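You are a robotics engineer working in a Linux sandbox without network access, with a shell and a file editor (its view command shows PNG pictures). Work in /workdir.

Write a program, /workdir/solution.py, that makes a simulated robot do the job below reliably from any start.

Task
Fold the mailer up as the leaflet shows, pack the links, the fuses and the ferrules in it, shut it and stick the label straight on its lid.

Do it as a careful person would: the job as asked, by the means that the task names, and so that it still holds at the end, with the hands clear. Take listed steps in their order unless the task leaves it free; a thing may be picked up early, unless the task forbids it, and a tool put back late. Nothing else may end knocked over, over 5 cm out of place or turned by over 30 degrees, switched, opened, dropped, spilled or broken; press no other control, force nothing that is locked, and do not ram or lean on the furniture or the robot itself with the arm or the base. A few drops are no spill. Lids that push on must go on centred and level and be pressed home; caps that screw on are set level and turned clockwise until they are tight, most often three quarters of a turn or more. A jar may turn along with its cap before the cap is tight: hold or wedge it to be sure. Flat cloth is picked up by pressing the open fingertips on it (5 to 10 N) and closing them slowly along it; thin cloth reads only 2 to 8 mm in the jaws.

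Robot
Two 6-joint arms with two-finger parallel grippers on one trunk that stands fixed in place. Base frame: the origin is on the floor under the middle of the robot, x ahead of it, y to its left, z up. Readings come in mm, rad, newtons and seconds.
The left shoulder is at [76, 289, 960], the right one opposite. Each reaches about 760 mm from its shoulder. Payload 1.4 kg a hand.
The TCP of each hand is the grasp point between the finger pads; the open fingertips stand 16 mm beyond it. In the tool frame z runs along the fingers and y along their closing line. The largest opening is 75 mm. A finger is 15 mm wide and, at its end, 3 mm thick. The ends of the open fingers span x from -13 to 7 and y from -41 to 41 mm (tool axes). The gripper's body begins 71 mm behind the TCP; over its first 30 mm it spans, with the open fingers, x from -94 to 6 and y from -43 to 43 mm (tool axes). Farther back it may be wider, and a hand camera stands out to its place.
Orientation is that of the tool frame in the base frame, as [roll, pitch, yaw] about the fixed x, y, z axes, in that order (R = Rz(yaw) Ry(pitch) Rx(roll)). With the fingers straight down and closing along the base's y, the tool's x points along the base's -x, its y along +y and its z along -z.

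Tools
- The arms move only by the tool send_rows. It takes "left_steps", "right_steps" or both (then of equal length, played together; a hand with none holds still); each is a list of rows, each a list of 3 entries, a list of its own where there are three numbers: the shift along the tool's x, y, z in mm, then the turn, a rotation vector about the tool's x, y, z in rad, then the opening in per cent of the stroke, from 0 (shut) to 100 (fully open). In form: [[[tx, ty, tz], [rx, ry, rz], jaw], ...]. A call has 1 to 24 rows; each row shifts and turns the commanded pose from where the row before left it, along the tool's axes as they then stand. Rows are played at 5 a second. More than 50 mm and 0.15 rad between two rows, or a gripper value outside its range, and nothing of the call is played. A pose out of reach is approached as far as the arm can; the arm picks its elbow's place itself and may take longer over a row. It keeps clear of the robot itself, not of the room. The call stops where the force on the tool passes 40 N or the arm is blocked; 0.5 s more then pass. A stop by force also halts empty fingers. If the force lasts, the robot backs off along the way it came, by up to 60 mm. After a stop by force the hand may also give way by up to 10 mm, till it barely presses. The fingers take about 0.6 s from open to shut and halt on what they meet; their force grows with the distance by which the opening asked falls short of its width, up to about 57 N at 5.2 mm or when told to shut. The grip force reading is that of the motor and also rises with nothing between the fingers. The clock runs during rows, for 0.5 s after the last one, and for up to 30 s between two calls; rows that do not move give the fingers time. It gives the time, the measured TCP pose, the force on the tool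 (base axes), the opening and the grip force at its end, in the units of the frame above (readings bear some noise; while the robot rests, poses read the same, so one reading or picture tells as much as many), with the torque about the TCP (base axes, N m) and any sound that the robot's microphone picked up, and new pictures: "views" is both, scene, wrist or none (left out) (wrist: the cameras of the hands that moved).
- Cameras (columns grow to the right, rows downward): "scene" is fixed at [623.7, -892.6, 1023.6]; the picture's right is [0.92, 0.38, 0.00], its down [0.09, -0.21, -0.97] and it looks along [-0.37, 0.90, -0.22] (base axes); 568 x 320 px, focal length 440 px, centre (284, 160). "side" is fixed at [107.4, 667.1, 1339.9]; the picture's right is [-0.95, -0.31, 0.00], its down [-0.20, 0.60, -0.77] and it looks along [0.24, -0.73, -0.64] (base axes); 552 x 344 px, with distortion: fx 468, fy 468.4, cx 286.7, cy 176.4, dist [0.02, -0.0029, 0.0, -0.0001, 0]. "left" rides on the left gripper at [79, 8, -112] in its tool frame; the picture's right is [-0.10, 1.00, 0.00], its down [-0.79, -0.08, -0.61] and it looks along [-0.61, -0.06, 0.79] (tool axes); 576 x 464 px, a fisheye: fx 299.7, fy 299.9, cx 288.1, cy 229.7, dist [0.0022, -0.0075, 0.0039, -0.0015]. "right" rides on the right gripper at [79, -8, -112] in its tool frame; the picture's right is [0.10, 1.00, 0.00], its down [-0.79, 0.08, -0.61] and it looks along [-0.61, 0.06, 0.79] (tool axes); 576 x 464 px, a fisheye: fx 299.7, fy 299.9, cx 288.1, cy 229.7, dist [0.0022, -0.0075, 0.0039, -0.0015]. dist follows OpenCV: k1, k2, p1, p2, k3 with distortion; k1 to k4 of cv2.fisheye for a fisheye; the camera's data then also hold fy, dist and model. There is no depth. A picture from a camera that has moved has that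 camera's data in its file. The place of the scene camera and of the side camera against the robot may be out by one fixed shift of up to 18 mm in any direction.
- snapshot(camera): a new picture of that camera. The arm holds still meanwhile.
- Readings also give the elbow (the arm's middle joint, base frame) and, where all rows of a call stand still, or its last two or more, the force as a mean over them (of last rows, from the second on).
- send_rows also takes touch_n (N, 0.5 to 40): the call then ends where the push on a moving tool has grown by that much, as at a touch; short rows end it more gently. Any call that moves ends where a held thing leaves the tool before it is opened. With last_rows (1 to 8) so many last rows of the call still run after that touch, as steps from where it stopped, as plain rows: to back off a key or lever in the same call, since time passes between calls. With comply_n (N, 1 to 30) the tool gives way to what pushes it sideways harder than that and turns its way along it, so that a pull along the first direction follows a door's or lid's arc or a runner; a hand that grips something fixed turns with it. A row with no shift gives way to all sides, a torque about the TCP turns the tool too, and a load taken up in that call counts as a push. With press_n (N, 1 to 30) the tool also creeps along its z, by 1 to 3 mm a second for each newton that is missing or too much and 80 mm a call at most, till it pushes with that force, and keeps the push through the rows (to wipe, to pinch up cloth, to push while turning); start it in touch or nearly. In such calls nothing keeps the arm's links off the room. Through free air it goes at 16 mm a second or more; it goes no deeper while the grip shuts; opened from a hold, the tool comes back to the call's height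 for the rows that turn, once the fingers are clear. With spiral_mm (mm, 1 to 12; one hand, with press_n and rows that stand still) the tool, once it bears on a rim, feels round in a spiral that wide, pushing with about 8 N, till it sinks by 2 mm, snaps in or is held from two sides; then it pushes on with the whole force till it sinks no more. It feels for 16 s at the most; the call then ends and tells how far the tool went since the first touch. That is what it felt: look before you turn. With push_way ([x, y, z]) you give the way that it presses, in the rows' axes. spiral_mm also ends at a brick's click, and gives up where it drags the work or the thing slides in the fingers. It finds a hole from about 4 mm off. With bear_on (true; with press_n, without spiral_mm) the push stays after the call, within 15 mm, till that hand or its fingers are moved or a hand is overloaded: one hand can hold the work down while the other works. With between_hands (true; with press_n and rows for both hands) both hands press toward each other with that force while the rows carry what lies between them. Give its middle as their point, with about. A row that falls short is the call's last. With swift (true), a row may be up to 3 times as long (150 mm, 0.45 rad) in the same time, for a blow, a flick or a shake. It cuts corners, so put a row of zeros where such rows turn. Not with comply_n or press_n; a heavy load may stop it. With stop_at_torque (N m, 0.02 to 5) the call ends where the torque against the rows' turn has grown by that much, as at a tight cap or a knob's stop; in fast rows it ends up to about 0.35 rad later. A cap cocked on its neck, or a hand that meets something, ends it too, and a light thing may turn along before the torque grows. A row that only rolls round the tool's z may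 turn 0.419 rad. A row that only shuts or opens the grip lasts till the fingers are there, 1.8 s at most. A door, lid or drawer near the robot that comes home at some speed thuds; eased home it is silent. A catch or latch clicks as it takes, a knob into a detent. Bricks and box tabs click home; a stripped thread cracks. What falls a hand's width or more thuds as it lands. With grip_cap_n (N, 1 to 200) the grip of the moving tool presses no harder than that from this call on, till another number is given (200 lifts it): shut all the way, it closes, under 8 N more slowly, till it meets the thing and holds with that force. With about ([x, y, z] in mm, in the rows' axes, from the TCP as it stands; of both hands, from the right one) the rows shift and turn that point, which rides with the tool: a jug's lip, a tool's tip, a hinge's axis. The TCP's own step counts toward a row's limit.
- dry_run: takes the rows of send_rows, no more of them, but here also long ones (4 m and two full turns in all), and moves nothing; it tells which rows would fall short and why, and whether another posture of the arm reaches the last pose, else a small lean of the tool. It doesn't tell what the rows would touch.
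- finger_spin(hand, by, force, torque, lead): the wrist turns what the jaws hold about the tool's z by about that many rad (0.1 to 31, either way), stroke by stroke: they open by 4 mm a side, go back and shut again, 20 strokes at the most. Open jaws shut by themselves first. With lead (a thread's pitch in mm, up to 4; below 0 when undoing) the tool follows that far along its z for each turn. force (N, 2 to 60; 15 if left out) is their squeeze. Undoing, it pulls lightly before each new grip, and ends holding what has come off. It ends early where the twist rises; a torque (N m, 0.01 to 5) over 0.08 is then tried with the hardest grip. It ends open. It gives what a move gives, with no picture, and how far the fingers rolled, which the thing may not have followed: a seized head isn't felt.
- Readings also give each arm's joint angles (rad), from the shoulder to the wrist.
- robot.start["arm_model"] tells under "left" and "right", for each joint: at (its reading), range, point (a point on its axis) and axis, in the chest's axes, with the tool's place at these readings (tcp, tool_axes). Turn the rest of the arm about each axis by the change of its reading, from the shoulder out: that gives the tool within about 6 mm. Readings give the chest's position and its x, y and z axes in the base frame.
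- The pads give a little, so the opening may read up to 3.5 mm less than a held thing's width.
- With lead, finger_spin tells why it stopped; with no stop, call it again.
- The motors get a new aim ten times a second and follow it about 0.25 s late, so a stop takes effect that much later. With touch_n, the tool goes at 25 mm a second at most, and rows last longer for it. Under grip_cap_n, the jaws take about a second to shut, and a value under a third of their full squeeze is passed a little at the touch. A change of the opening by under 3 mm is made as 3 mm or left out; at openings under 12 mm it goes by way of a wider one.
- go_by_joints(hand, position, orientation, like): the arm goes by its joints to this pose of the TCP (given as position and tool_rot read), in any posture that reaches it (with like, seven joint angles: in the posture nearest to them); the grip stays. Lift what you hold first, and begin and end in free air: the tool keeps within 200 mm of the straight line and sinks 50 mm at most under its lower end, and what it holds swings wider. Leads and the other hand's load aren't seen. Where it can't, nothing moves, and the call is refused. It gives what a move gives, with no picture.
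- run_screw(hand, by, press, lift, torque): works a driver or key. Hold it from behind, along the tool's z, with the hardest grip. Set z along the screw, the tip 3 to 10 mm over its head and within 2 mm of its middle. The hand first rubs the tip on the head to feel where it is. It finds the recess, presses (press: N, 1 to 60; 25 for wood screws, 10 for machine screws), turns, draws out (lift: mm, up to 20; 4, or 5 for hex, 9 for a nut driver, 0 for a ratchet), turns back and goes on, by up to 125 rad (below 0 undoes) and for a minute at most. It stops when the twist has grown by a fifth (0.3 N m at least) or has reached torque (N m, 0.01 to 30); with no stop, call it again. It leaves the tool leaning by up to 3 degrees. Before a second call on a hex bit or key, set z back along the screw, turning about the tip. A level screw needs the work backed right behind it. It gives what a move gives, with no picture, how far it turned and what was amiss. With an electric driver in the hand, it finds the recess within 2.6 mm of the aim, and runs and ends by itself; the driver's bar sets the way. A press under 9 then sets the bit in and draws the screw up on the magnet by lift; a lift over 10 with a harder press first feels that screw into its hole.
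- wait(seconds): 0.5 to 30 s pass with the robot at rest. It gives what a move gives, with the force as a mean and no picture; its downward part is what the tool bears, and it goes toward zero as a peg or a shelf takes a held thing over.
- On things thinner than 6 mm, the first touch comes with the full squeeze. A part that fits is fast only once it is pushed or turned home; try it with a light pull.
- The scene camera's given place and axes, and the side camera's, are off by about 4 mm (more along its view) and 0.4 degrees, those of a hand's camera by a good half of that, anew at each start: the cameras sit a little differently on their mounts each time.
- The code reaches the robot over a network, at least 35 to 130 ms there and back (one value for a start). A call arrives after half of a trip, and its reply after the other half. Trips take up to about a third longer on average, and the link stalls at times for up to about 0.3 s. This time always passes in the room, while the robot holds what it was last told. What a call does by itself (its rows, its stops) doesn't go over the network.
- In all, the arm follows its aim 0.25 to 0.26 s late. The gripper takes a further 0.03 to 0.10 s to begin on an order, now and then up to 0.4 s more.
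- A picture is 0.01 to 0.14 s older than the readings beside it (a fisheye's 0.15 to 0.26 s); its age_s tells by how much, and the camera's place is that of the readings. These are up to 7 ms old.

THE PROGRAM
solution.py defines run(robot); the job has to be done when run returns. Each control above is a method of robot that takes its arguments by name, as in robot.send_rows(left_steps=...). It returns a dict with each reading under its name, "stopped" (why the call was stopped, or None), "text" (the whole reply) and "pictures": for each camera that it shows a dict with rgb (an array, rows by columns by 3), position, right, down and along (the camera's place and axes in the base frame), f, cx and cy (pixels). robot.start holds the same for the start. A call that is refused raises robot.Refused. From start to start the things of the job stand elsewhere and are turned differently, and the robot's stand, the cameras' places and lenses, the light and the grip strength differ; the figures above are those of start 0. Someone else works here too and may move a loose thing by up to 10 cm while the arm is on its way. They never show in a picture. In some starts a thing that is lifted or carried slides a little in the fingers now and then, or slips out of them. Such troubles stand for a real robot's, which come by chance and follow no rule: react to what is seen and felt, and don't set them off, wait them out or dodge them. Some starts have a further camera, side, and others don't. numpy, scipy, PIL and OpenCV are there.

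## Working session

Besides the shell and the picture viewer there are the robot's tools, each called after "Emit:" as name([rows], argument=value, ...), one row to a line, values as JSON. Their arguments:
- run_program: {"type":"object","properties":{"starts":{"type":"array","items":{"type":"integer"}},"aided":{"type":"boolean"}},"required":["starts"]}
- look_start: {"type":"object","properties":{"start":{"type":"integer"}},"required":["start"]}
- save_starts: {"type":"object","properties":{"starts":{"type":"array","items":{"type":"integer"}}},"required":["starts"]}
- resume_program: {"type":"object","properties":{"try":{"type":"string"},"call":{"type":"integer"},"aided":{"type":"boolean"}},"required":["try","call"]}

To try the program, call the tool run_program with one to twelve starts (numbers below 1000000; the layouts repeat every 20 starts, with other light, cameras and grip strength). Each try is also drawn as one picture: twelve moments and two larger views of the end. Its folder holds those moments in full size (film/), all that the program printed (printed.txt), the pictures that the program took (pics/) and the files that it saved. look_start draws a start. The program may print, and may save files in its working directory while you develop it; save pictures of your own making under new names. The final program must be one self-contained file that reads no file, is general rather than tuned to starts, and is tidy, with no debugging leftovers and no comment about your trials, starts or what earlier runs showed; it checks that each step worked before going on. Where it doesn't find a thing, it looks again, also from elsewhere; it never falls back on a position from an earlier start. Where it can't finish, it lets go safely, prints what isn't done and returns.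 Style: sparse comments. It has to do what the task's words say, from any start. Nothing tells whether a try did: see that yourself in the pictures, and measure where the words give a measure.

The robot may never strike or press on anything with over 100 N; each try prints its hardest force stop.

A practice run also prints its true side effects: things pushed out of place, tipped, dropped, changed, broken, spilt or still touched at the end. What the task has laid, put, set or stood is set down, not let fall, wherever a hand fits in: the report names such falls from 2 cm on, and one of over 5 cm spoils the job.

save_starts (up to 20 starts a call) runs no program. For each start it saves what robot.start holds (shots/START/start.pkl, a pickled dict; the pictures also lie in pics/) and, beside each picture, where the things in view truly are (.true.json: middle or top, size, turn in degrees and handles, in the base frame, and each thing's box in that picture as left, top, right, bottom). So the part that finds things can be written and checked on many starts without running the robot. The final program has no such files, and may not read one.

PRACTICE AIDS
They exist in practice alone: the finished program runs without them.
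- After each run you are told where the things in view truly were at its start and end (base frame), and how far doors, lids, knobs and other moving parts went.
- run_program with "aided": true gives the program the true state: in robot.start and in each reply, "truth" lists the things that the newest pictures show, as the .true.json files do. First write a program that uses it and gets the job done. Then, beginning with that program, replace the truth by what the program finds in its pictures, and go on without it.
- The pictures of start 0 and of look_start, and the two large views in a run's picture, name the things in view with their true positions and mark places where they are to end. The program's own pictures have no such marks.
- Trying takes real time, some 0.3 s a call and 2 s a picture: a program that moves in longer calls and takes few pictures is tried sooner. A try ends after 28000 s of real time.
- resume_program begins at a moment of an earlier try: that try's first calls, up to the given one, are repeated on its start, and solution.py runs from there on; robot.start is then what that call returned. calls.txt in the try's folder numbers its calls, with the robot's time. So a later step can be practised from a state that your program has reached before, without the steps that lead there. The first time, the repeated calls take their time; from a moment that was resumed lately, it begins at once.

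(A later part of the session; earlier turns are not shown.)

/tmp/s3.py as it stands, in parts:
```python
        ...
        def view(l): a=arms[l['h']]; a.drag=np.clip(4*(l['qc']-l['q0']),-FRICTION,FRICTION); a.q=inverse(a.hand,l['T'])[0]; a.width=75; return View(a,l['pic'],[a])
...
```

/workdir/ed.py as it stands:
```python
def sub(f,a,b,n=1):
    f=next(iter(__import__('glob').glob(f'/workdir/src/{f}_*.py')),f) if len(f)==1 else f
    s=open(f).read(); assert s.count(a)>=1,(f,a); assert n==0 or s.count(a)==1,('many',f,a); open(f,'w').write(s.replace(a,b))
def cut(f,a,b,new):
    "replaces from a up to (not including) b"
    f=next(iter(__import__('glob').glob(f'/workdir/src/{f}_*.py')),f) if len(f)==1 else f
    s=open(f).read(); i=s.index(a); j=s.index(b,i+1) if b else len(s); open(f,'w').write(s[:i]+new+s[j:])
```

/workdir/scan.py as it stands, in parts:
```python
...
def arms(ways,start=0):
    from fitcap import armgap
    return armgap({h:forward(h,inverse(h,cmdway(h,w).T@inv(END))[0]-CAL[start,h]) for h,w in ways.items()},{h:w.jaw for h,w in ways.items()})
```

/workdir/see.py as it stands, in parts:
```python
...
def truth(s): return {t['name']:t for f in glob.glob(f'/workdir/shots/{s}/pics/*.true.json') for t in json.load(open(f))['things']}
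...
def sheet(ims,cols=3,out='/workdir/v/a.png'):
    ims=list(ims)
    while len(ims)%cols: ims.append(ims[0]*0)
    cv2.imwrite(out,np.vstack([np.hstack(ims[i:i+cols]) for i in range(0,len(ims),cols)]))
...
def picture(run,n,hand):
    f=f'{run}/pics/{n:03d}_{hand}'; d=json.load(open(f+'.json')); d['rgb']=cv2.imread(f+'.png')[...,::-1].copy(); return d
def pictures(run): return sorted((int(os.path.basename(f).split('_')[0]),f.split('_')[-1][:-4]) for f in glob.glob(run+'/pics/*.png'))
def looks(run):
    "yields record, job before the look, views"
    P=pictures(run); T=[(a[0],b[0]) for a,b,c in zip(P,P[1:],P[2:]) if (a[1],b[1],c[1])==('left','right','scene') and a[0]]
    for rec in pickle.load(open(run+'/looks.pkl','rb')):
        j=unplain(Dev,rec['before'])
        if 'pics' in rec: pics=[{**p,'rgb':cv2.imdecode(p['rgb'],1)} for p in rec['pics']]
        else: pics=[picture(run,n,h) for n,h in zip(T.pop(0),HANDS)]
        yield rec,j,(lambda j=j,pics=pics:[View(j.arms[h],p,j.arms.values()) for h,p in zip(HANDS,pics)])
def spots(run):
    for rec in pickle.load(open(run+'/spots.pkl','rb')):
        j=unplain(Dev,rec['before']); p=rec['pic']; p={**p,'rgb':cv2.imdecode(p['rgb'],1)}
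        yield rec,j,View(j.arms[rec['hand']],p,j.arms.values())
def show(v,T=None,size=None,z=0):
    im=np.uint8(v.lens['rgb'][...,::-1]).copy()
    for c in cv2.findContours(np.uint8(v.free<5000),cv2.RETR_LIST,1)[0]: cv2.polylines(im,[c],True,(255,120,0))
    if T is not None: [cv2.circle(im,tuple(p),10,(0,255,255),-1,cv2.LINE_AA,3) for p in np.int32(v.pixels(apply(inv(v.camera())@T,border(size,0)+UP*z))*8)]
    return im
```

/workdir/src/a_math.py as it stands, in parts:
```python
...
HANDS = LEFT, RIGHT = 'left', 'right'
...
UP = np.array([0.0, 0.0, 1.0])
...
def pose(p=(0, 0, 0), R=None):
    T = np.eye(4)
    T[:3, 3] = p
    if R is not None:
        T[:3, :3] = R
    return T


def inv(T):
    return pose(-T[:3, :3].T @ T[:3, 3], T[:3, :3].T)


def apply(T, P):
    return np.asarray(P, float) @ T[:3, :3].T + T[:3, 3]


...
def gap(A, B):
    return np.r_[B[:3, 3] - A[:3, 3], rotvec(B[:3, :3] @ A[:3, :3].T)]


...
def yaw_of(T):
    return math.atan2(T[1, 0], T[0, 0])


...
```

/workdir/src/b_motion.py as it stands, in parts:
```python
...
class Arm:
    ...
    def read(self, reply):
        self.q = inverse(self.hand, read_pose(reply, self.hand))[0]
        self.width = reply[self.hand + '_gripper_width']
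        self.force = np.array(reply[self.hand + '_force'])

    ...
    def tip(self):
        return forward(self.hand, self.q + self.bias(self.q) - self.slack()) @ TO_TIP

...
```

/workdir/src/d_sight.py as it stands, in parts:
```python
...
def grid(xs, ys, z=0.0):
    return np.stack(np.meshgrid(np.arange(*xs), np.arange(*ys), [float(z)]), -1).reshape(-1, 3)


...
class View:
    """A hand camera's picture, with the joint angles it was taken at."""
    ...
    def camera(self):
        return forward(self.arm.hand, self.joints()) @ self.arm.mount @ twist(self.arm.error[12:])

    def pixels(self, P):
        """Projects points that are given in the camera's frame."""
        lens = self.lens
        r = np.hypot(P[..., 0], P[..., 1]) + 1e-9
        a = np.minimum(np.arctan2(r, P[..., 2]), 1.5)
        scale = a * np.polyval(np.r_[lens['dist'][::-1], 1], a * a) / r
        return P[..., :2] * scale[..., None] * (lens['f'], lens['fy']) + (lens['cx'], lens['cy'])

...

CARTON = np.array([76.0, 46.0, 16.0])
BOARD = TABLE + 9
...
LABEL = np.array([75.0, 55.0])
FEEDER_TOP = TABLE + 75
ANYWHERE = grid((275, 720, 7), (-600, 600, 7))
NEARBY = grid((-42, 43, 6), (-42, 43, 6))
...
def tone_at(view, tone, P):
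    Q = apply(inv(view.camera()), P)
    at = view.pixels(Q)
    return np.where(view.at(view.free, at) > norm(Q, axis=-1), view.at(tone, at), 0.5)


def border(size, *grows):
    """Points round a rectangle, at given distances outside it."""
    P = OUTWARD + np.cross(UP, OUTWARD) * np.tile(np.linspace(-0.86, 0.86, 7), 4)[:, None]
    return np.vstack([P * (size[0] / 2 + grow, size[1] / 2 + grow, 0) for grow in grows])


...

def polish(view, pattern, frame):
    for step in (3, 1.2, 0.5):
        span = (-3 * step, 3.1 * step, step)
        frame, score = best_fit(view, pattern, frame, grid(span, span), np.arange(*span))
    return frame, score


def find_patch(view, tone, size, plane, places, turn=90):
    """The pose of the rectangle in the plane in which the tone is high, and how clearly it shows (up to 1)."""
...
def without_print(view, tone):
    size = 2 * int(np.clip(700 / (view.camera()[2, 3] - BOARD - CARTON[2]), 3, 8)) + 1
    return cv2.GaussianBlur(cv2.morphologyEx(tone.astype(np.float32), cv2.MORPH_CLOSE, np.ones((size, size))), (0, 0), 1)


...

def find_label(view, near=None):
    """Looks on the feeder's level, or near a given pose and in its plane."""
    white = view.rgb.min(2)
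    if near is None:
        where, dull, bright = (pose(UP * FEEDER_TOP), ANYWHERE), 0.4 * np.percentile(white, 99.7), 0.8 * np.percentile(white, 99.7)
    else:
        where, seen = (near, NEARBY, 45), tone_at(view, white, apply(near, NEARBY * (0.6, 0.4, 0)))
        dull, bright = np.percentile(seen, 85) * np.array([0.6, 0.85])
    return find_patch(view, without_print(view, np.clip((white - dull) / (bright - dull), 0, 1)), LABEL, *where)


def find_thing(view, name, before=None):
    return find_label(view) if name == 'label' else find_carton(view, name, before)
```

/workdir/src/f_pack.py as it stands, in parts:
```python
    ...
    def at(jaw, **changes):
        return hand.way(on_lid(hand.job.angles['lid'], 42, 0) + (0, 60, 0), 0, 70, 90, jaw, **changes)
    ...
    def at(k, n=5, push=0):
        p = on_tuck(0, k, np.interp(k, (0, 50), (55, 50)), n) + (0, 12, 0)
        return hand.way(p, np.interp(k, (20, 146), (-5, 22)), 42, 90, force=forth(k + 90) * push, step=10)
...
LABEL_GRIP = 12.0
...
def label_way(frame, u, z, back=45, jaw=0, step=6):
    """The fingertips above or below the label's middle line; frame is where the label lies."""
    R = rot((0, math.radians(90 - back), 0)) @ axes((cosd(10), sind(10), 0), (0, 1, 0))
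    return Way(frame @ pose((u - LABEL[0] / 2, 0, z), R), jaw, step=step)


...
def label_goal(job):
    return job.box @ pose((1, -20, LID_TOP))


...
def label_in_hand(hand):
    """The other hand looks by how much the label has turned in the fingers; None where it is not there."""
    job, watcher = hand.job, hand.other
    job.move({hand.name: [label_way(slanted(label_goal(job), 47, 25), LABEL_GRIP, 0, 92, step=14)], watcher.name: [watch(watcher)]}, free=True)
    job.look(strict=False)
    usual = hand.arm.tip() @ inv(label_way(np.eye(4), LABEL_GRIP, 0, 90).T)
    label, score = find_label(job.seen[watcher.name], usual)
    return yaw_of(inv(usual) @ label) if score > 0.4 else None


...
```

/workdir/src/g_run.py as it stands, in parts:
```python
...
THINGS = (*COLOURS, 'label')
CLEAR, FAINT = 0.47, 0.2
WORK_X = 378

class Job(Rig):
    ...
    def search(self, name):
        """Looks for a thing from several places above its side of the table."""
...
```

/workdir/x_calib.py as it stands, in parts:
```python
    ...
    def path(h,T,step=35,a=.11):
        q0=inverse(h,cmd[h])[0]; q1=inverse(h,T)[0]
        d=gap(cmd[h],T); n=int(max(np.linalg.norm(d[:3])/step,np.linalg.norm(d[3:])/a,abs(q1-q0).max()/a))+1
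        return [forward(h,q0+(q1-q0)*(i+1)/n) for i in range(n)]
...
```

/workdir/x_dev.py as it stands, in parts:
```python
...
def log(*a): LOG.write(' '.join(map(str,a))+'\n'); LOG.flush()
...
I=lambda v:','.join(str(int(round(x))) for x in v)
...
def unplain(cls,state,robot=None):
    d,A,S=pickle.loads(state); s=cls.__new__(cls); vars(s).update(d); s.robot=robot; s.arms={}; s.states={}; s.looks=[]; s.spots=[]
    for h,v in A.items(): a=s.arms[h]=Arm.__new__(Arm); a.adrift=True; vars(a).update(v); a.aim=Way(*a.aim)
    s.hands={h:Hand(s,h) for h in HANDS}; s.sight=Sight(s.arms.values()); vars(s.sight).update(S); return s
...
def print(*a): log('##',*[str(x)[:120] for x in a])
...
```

View /workdir/v/a.png

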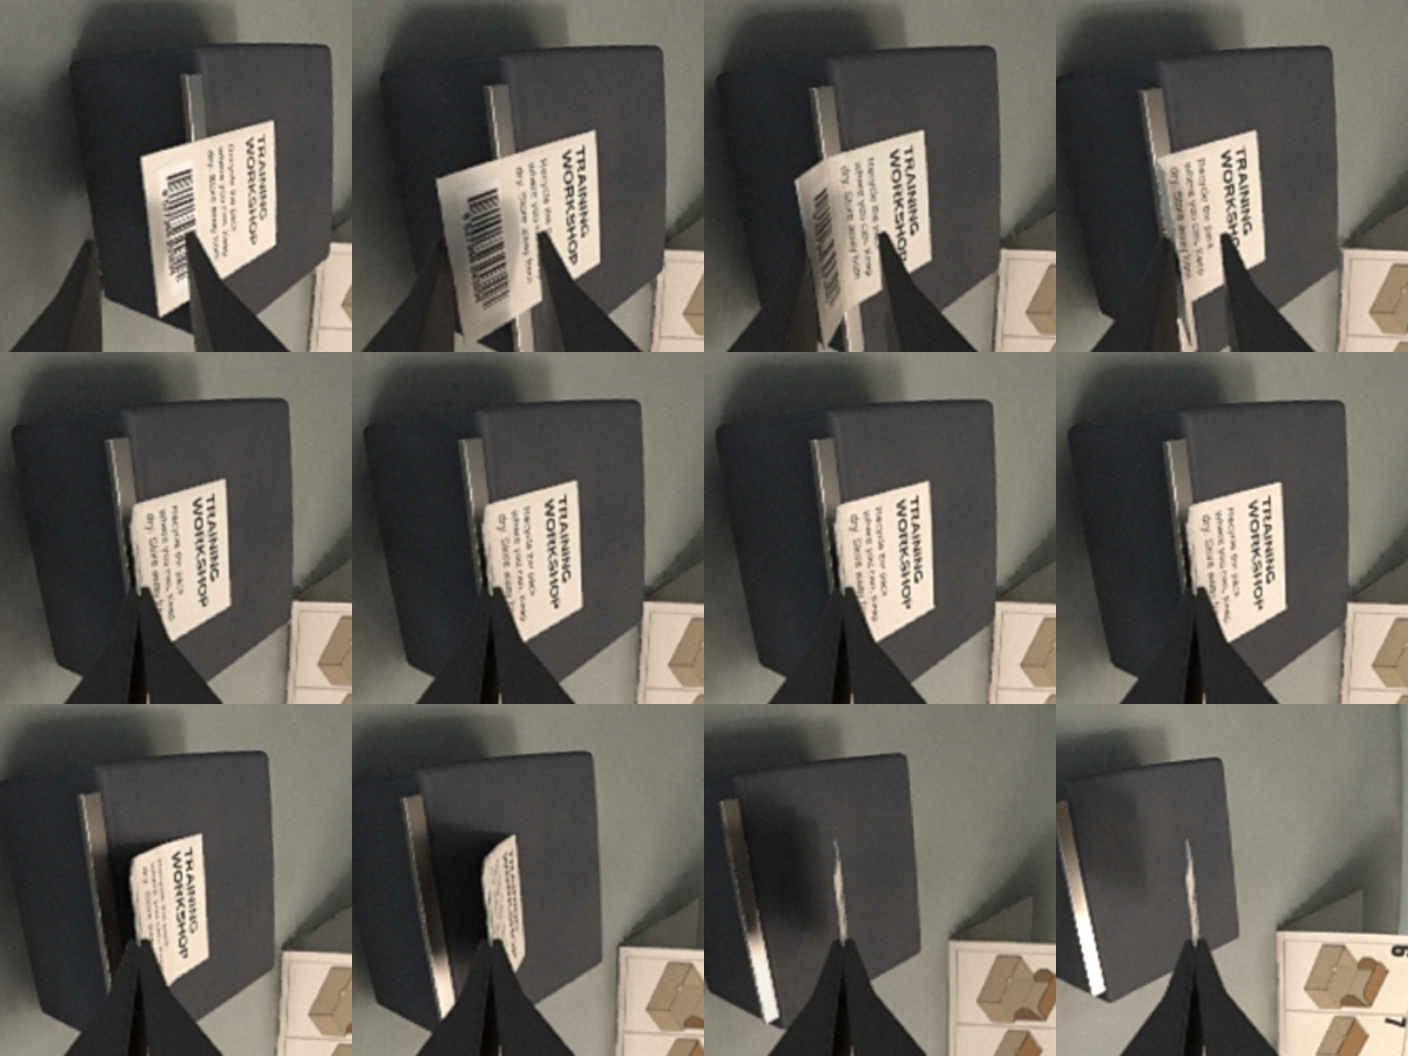

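Emit:
resume_program(try="116_start44", call=405, aided=true)

```text
start 44: the program ran to its end; ended at 762 s after 7 calls; force stops 0; side effects: mb label is still touched; picture: runs/118_start44/film.png
truly, at the start (base frame, mm): mailer middle [412.0, 105.0, 721.0], turned -65.0 degrees; links middle [583.0, -169.0, 737.0], turned -5.0 degrees; mailer inside top [416.0, 107.0, 723.0], turned -65.0 degrees; fuses middle [576.0, -247.0, 737.0], turned -5.0 degrees; ferrules middle [569.0, -324.0, 737.0], turned -5.0 degrees; label middle [474.0, 366.0, 795.0], turned -89.0 degrees; mailer front wall middle [333.0, 69.0, 721.0], turned to 0.0 degrees (shut 90.0, open 0.0); mailer left front ear middle [291.0, 163.0, 721.0], turned to -0.0 degrees (shut 90.0, open 0.0); mailer left outer wall middle [362.0, 213.0, 721.0], turned to -0.0 degrees (shut 90.0, open 0.0); mailer left wall top middle [346.0, 249.0, 721.0], turned to -0.0 degrees (shut 90.0, open 0.0); mailer right front ear middle [377.0, -24.0, 721.0], turned to -0.0 degrees (shut 90.0, open 0.0); mailer left inner wall middle [330.0, 283.0, 721.0], turned to -0.0 degrees (shut 90.0, open 0.0); mailer back wall middle [491.0, 142.0, 721.0], turned to -0.0 degrees (shut 90.0, open 0.0); mailer left back ear middle [447.0, 234.0, 721.0], turned to 0.0 degrees (shut 90.0, open 0.0); mailer right outer wall middle [462.0, -3.0, 721.0], turned to -0.0 degrees (shut 90.0, open 0.0); mailer right wall top middle [478.0, -38.0, 721.0], turned to -0.0 degrees (shut 90.0, open 0.0)
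truly, at the end (base frame, mm): label middle [464.0, 366.0, 873.0], turned -90.0 degrees; mailer right wall top middle [408.0, -82.0, 792.0], turned to 91.4 degrees (shut 90.0, open 0.0); label feeder middle [520.0, 367.0, 757.0], turned -89.0 degrees; mailer right outer wall middle [408.0, -85.0, 757.0], turned to 89.6 degrees (shut 90.0, open 0.0); mailer right inner wall middle [407.0, -78.0, 758.0], turned to 88.0 degrees (shut 90.0, open 0.0); mailer lid middle [404.0, -2.0, 790.0], turned to 91.5 degrees (shut 90.0, open 0.0); mailer front wall middle [352.0, -4.0, 757.0], turned to 89.3 degrees (shut 90.0, open 0.0); spares board middle [568.0, -251.0, 724.0], turned -94.0 degrees; mailer left wall top middle [400.0, 78.0, 792.0], turned to 94.5 degrees (shut 90.0, open 0.0); mailer left inner wall middle [400.0, 74.0, 757.0], turned to 84.9 degrees (shut 90.0, open 0.0); mailer left outer wall middle [400.0, 82.0, 757.0], turned to 89.6 degrees (shut 90.0, open 0.0)
truly, parts that move: mailer front wall turns from 90 (shut) to 0 (open) degrees: 0 at the start, 0 to 89.3 on the way, 89.3 at the end; mailer left front ear turns from 90 (shut) to 0 (open) degrees: -0 at the start, -0 to -0 on the way, -0 at the end; mailer left outer wall turns from 90 (shut) to 0 (open) degrees: -0 at the start, -0 to 89.6 on the way, 89.6 at the end; mailer left wall top turns from 90 (shut) to 0 (open) degrees: -0 at the start, -0 to 94.5 on the way, 94.5 at the end; mailer right front ear turns from 90 (shut) to 0 (open) degrees: -0 at the start, -0 to 89.5 on the way, 89.5 at the end; mailer left inner wall turns from 90 (shut) to 0 (open) degrees: -0 at the start, -0 to 84.9 on the way, 84.9 at the end; mailer back wall turns from 90 (shut) to 0 (open) degrees: -0 at the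 start, -0 to 91.1 on the way, 91.1 at the end; mailer left back ear turns from 90 (shut) to 0 (open) degrees: 0 at the start, 0 to 0 on the way, 0 at the end
```

```bash
cd /workdir; cat runs/118_start44/log.txt; python3 -c "
import cv2,numpy as np,glob
F=sorted(glob.glob('runs/118_start44/pics/*_left.png')); print(len(F))
ims=[cv2.resize(cv2.imread(f)[40:260,200:420],None,fx=1.6,fy=1.6,interpolation=2) for f in F[-4:]]
cv2.imwrite('v/a.png',np.hstack(ims))
"
```

```text
405 peel_label l t=748
  406 fetch l e-2,0,-2 F0,-1,2 w30 
  407 spot label -6,-3,0,1 
  408 fetch l e0,0,-2 F-1,0,1 w27 
  409 spot label -11,-3,0,-2 
  410 peel_label l e2,-1,0 F-2,0,2 w27 
  411 peel_label l e-1,0,1 F-2,0,4 w0  label@92,364,83,-92,0
  412 peel_label l e1,1,2 F1,0,-3 w0  label@79,364,152,-93,47
412 END 761.7
7
```

View /workdir/v/a.png

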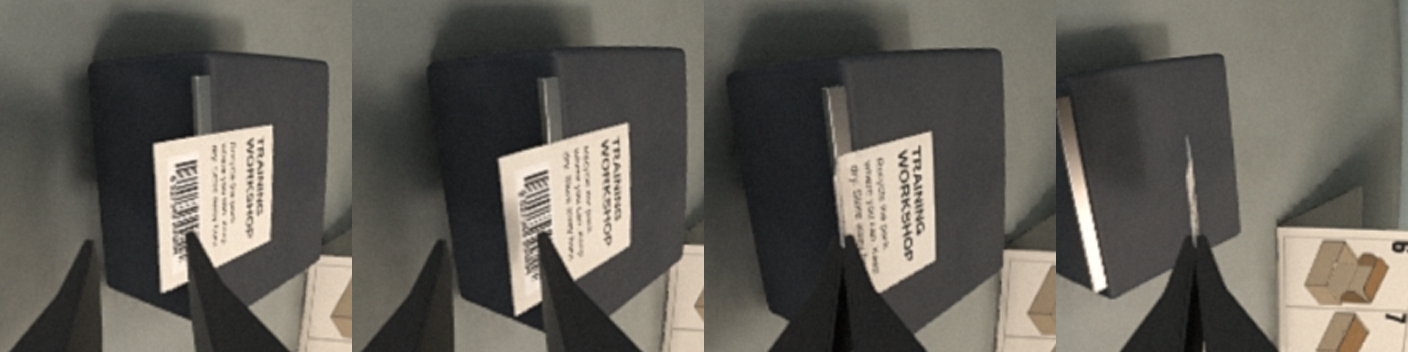

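```bash
cd /workdir; cat > t2.py <<'E'
from see import *
def ink(view,T):
    dark=1-view.light/(without_print(view,view.light)+1)
    P=apply(T,grid((-30,31,2),(-20,21,2))); Q=apply(inv(view.camera()),P); at=view.pixels(Q); ok=view.at(view.free,at)>norm(Q,axis=-1)
    return 100*view.at(dark,at)[ok].mean(), 100*ok.mean(), 100*view.at(view.brown,at)[ok].mean()
ims=[]
for run in sorted(glob.glob('runs/1*')):
    if not os.path.exists(run+'/looks.pkl') or 'lay_label' not in open(run+'/log.txt').read() or run<'runs/108': continue
    Ls=list(looks(run))
    for (rec,j,vs),kind in zip(Ls[-2:],('hand','lid')):
        v=vs()[1]
        near=j.arms[LEFT].tip()@inv(label_way(np.eye(4),LABEL_GRIP,0,90).T) if kind=='hand' else label_goal(j)
        T,s=find_label(v,near)
        print(run[5:],kind,f'{s:.2f}',T is not None and (I(ink(v,T)),I(gap(near,T)*(1,1,1,57,57,57))))
        if run>'runs/116': ims.append(show(v,T,LABEL)[:300,100:500])
sheet(ims,4)
E
./r t2.py
```

```text
108_start6 hand 0.28 ('2,95,-2', '-16,26,-7,-49,-29,8')
108_start6 lid 0.61 ('4,96,-1', '2,-4,0,0,0,6')
113_start22 hand 0.73 ('11,93,3', '3,-5,-3,-3,0,-3')
113_start22 lid 0.88 ('10,100,1', '-4,-2,0,0,0,3')
113_start29 hand 0.71 ('10,90,2', '2,-4,-2,-2,0,-2')
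113_start29 lid 0.88 ('8,100,0', '-4,-2,0,0,0,1')
113_start37 hand 0.71 ('7,98,-1', '6,-2,-6,2,0,2')
113_start37 lid 0.84 ('5,100,-3', '-5,-6,0,0,0,1')
115_start22 hand 0.75 ('11,95,3', '4,0,-4,1,0,1')
115_start22 lid 0.88 ('10,100,1', '0,1,0,0,0,5')
116_start40 hand 0.72 ('12,90,3', '2,0,-2,0,0,0')
116_start40 lid 0.89 ('11,100,1', '0,2,0,0,0,2')
116_start41 hand 0.72 ('11,89,2', '1,-2,-1,-1,0,-1')
116_start41 lid 0.89 ('10,100,1', '-2,-1,0,0,0,4')
116_start44 hand 0.37 ('2,100,17', '25,-34,-24,-4,0,-4')
116_start44 lid 0.48 ('5,100,17', '17,-39,0,0,0,0')
116_start45 hand 0.78 ('11,99,1', '6,-9,-6,-3,0,-3')
116_start45 lid 0.88 ('10,100,1', '4,-4,0,0,0,1')
116_start47 hand 0.73 ('11,97,2', '5,-4,-5,-1,0,-1')
116_start47 lid 0.88 ('9,100,1', '3,-2,0,0,0,2')
116_start50 hand 0.74 ('12,94,2', '4,0,-4,-2,0,-2')
116_start50 lid 0.89 ('12,100,1', '1,1,0,0,0,2')
```

View /workdir/v/a.png

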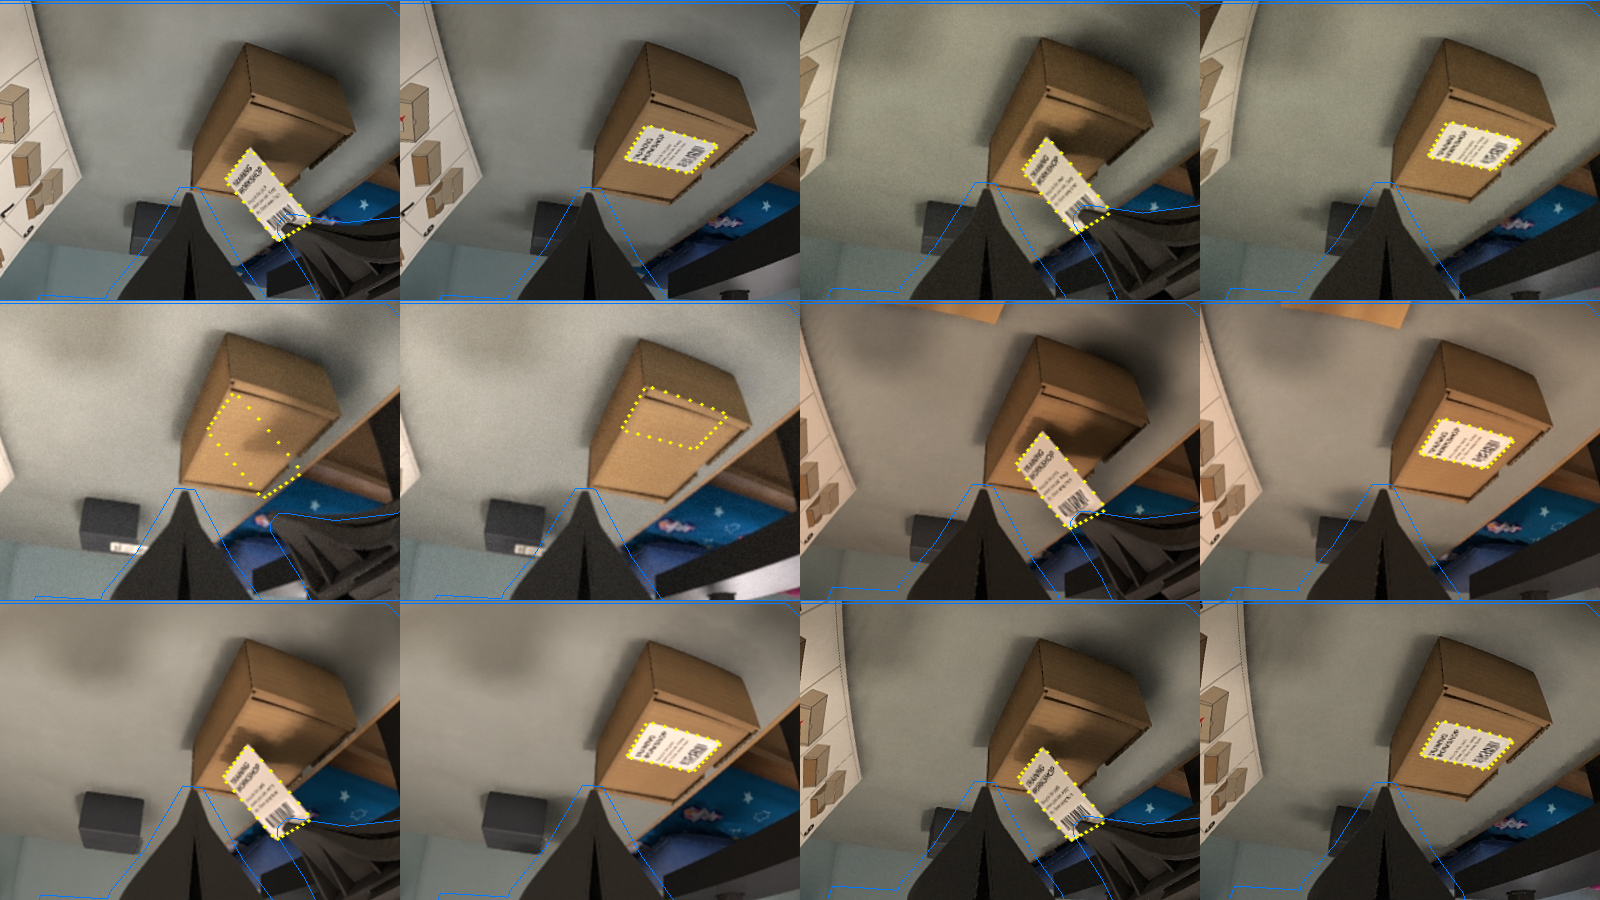

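```bash
cd /workdir; python3 - <<'E'
from ed import *
cut('d','def find_label','def find_thing','''def find_label(view, near=None):
    """Looks for something white with print on it: on the feeder's level, or near a given pose and in its plane."""
    white = without_print(view, view.rgb.min(2))
    if near is None:
        where, (dull, bright) = (pose(UP * FEEDER_TOP), ANYWHERE), np.percentile(white, 99.7) * np.array([0.4, 0.8])
    else:
        seen = tone_at(view, white, apply(near, NEARBY * (0.6, 0.4, 0)))
        where, (dull, bright) = (near, NEARBY, 45), np.percentile(seen, 85) * np.array([0.6, 0.85])
    tone = np.clip((white - dull) / (bright - dull), 0, 1) * without_print(view, np.clip((0.14 - view.brown) / 0.05, 0, 1))
    label, score = find_patch(view, tone, LABEL, *where)
    if label is None:
        return None, 0
    ink = tone_at(view, 0.5 + (white - view.rgb.min(2)) / (white + 1), apply(label, grid((-30, 31, 2), (-20, 21, 2)))).mean() - 0.5
    edges = (white / bright / 1.2, border(LABEL, -1)), (1 - white / bright / 1.2, border(LABEL, 1))
    return polish(view, edges, label, (0.8, 0.3))[0], score * min(ink / 0.035, 1)


''')
sub('d','''def polish(view, pattern, frame):
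    for step in (3, 1.2, 0.5):''','''def polish(view, pattern, frame, steps=(3, 1.2, 0.5)):
    for step in steps:''')
sub('f','if score > 0.4 else None','if score > CLEAR else None',0)
sub('g','CLEAR, FAINT = 0.47, 0.2\n','')
sub('d','CARTON = np.array([76.0','CLEAR, FAINT = 0.47, 0.2\nCARTON = np.array([76.0')
E
cat >> t2.py <<'E'
for run in sorted(glob.glob('runs/1*')):
    if not os.path.exists(run+'/spots.pkl') or run<'runs/108': continue
    o=[]
    for rec,j,v in spots(run):
        if j.gauge is None or rec['name']!='label' or rec['true']['centre'][2]<790: continue
        T,s=find_label(v); t=apply(j.gauge,rec['true']['centre']); o+=[I(np.r_[(T[:3,3]-t)[:2],math.degrees(yaw_of(T))-rec['true']['yaw']-90]),f'{s:.2f}']
    if o: print(run[5:],*o)
E
./r t2.py; cat t.py | head -30
```

```text
108_start6 hand 0.06 ('2,62,-2', '-13,24,8,16,10,-3')
108_start6 lid 0.67 ('4,96,-1', '2,-3,0,0,0,7')
113_start22 hand 0.77 ('11,93,3', '3,-5,-3,-2,0,-2')
113_start22 lid 0.93 ('10,100,1', '-5,-2,0,0,0,3')
113_start29 hand 0.75 ('10,91,2', '2,-4,-2,-2,0,-2')
113_start29 lid 0.93 ('8,100,0', '-4,-2,0,0,0,1')
113_start37 hand 0.76 ('7,96,-1', '5,-3,-5,2,0,2')
113_start37 lid 0.90 ('5,100,-3', '-6,-6,0,0,0,1')
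115_start22 hand 0.78 ('11,95,3', '4,0,-4,0,0,0')
115_start22 lid 0.93 ('10,100,1', '0,1,0,0,0,4')
116_start40 hand 0.75 ('12,90,3', '2,-1,-2,-1,0,-1')
116_start40 lid 0.96 ('11,100,1', '0,2,0,0,0,2')
116_start41 hand 0.75 ('11,88,2', '1,-2,-1,0,0,0')
116_start41 lid 0.95 ('10,100,1', '-3,0,0,0,0,3')
116_start44 hand 0.32 ('3,100,-6', '7,52,-9,27,1,27')
116_start44 lid 0.00 False
116_start45 hand 0.82 ('11,100,1', '7,-10,-7,-3,0,-3')
116_start45 lid 0.93 ('10,100,1', '4,-4,0,0,0,1')
116_start47 hand 0.77 ('10,97,2', '5,-5,-5,-1,0,-1')
116_start47 lid 0.94 ('9,100,1', '3,-2,0,0,0,1')
116_start50 hand 0.78 ('12,94,2', '4,0,-4,-1,0,-1')
116_start50 lid 0.94 ('12,100,1', '0,2,0,0,0,3')
108_start6 1,5,0 0.92 1,4,-1 0.84
109_start6 1,5,0 0.91 -1,5,-2 0.82
110_start21 0,2,1 0.87 0,2,1 0.78
110_start42 -2,-1,0 0.88 -2,-3,-2 0.81
110_start69 0,2,1 0.85 -2,3,0 0.79
111_start24 -10,2,1 0.87 -12,0,0 0.86
113_start22 -1,2,-1 0.92 -4,1,0 0.82 -3,1,0 0.93 -4,0,0 0.85
113_start29 1,0,1 0.92 -2,2,0 0.88
113_start37 0,2,0 0.88 -1,2,-1 0.83
115_start22 -4,2,0 0.91 -4,1,-1 0.80 -3,2,-1 0.83 -4,1,0 0.82
116_start40 0,8,2 0.89 -4,9,2 0.81
116_start41 6,3,1 0.87 3,3,1 0.81
116_start44 -6,-4,-1 0.85 -8,-4,-1 0.86
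116_start45 -12,8,1 0.90 -16,7,2 0.81
116_start47 -7,3,1 0.93 -9,4,1 0.86
116_start50 -5,1,0 0.70 -4,1,0 0.72
117_start44 -6,-4,-1 0.86 -9,-3,-1 0.87
118_start44 -7,-4,0 0.86 -10,-3,-1 0.88
from see import *
for run in sorted(glob.glob('runs/1[01]*')):
    if not os.path.exists(run+'/spots.pkl'): continue
    out=[]
    for k,(rec,j,v) in enumerate(spots(run)):
        n=rec['name']
        if n not in THINGS or k>13 or getattr(j,'gauge',None) is None: continue
        t=rec['true']; t0=time.time(); pl,sc=find_thing(v,n,j.things[n]); t0=time.time()-t0
        h=v.camera()[2,3]-745
        out.append(f"{n[:2]}{h:.0f}:"+('None' if pl is None else I(np.r_[pl[:3,3]-apply(j.gauge,t['centre']),(math.degrees(yaw_of(pl)-yaw_of(j.gauge))-t['yaw']+90*(n=='label')+90)%180-90])+f'({sc:.2f})'))
    if out: print(run[5:],*out,f'{t0:.1f}s')
```

```bash
cd /workdir; cat > t3.py <<'E'
from see import *
done=set()
for run in sorted(glob.glob('runs/*'))[::-1]:
    if not os.path.exists(run+'/log.txt') or 'surveyed' not in open(run+'/log.txt').read() or run<'runs/085': continue
    s=int(run.split('start')[1])
    if s in done: continue
    done.add(s)
    try:
        St=pickle.load(open(run+'/states.pkl','rb')); n=int(re.search(r'(\d+) surveyed',open(run+'/log.txt').read()).group(1)); j=unplain(Dev,St[n])
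        P=[p for p in pictures(run) if p[0] and p[1] in HANDS][:8]; o=[]
        for n,h in P:
            v=View(j.arms[h],picture(run,n,h),j.arms.values()); T,sc=find_label(v)
            if sc>.3: o.append(h[0]+I((T[:3,3]-apply(j.gauge,truth(s%20)['label']['centre']))[:2])+f'({sc:.2f})')
        print(run[5:],*o)
    except Exception as e: print(run,e)
E
./r t3.py
```

```text
116_start50 l0,0(0.52) r158,-543(0.41) r266,-354(0.31)
116_start47 l-8,0(0.76)
116_start45 l0,-2(0.75) l5,0(0.62) l143,-225(0.44) r107,-588(0.35)
116_start44 l-1,3(0.81) l2,7(0.48) l98,-205(0.46)
116_start41 l1,-1(0.68) l-2,-8(0.81) r301,-356(0.33) l177,-180(0.33)
116_start40 l-1,1(0.83) l-2,-5(0.79)
113_start37 l0,2(0.78) r285,-475(0.50) r261,-377(0.31)
113_start29 l-4,0(0.80) l-2,3(0.76)
113_start22 l1,2(0.83) l-2,-2(0.84)
112_start28 l-4,1(0.80) l-6,-7(0.55) r260,-328(0.32)
runs/111_start24 'NoneType' object is not subscriptable
runs/110_start69 'NoneType' object is not subscriptable
runs/110_start42 'NoneType' object is not subscriptable
runs/110_start21 'NoneType' object is not subscriptable
106_start6 l-4,1(0.80) l298,-410(0.38) r54,-555(0.47)
106_start3 l319,-146(0.54)
102_start17 l0,4(0.83) r280,-477(0.44) l139,-295(0.41)
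102_start10 l-3,3(0.72) l2,0(0.53)
101_start7 l-9,-1(0.76) r-89,-506(0.32)
101_start19 r340,-273(0.34) l5,0(0.51)
101_start0 l0,2(0.83) r333,-162(0.38) l-1,-4(0.80) r165,-529(0.37)
```

```bash
cd /workdir; python3 - <<'E'
from ed import *
cut('d','def find_label','def find_thing','''def find_label(view, near=None):
    """Looks for something white with print on it: on the dark feeder, or near a given pose and in its plane."""
    white = without_print(view, view.rgb.min(2))
    if near is None:
        bright = np.percentile(white, 99.7)
        label, score = find_patch(view, np.clip(2.5 * white / bright - 1, 0, 1), LABEL, pose(UP * FEEDER_TOP), ANYWHERE)
    else:
        bright = np.percentile(tone_at(view, white, apply(near, NEARBY * (0.6, 0.4, 0))), 85)
        plain = without_print(view, np.clip((0.14 - view.brown) / 0.05, 0, 1))
        label, score = find_patch(view, np.clip(4 * white / bright - 2.4, 0, 1) * plain, LABEL, near, NEARBY, 45)
    if label is None:
        return None, 0
    ink = tone_at(view, 1.5 - view.rgb.min(2) / (white + 1), apply(label, grid((-30, 31, 2), (-20, 21, 2)))).mean() - 0.5
    ground = np.percentile(tone_at(view, white / bright, apply(label, border(LABEL, 5))), 25)
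    edges = (white / bright, border(LABEL, -1)), (1 - white / bright, border(LABEL, 1))
    return polish(view, edges, label, (0.8, 0.3))[0], score * min(ink / 0.04, 1, 1 if near is not None else (0.6 - ground) / 0.25)


''')
E
./r t3.py; ./r t2.py | head -22 | cut -c1-30 | paste - - ; grep surveyed runs/106*/log.txt
```

```text
116_start50 l0,0(0.52) r158,-543(0.43)
116_start47 l-8,0(0.76)
116_start45 l0,-2(0.75) l5,0(0.59) l143,-225(0.44) r107,-588(0.37)
116_start44 l-1,3(0.81) l2,7(0.48) l91,-193(0.40)
116_start41 l1,-1(0.68) l-2,-8(0.81) r300,-356(0.35) l177,-180(0.33)
116_start40 l-1,1(0.83) l-2,-5(0.79) l143,-156(0.30)
113_start37 l0,2(0.78) r284,-475(0.49)
113_start29 l-4,0(0.80) l-2,3(0.76)
113_start22 l1,2(0.83) l-2,-2(0.84)
112_start28 l-4,1(0.80) l-6,-7(0.55)
runs/111_start24 'NoneType' object is not subscriptable
runs/110_start69 'NoneType' object is not subscriptable
runs/110_start42 'NoneType' object is not subscriptable
runs/110_start21 'NoneType' object is not subscriptable
106_start6 l-4,1(0.80) r54,-555(0.46)
106_start3 l329,-136(0.57)
102_start17 l0,4(0.83) r285,-476(0.46) l139,-295(0.45)
102_start10 l-3,3(0.72) l1,0(0.53) r156,-548(0.34)
101_start7 l242,-484(0.35) l-9,-1(0.77) r104,-581(0.32)
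101_start19 r340,-273(0.34) l5,0(0.51)
101_start0 l0,2(0.83) r333,-162(0.38) l-1,-4(0.80) r121,-416(0.31) r165,-529(0.37)
108_start6 hand 0.09 ('2,62,-2	108_start6 lid 0.67 ('4,96,-1'
113_start22 hand 0.77 ('11,93,	113_start22 lid 0.93 ('10,100,
113_start29 hand 0.75 ('10,91,	113_start29 lid 0.93 ('8,100,0
113_start37 hand 0.76 ('7,96,-	113_start37 lid 0.90 ('5,100,-
115_start22 hand 0.78 ('11,95,	115_start22 lid 0.93 ('10,100,
116_start40 hand 0.75 ('12,90,	116_start40 lid 0.96 ('11,100,
116_start41 hand 0.75 ('11,88,	116_start41 lid 0.95 ('10,100,
116_start44 hand 0.32 ('3,100,	116_start44 lid 0.00 False
116_start45 hand 0.82 ('11,100	116_start45 lid 0.93 ('10,100,
116_start47 hand 0.77 ('10,97,	116_start47 lid 0.94 ('9,100,1
116_start50 hand 0.78 ('12,94,	116_start50 lid 0.94 ('12,100,
runs/106_start3/log.txt:14 surveyed  box246,37,-14,0 gauge -4,3,0,0,0,0 li2,1 fu6,8 fe3,1 la-2,6
runs/106_start6/log.txt:12 surveyed  box301,89,2,0 gauge 2,-1,0,0,0,0 li0,-1 fu0,2 fe1,1 la-1,1
```

```bash
cd /workdir; cat >> t3.py <<'E'
sheet(ims[:12],4)
E
sed -i 's/^done=set()/done=set(); ims=[]/; s/^            if sc>.3: o.append/            if sc>.42 and norm((T[:3,3]-apply(j.gauge,truth(s%20)["label"]["centre"])))>20 or .3<sc<.6 and h=="left": ims.append(cv2.putText(cv2.resize(show(v,T,LABEL),None,fx=.75,fy=.75),f"{s} {sc:.2f}",(5,20),0,.7,(0,0,255),2))\n&/' t3.py; ./r t3.py >/dev/null
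```

```text
(no output)
```

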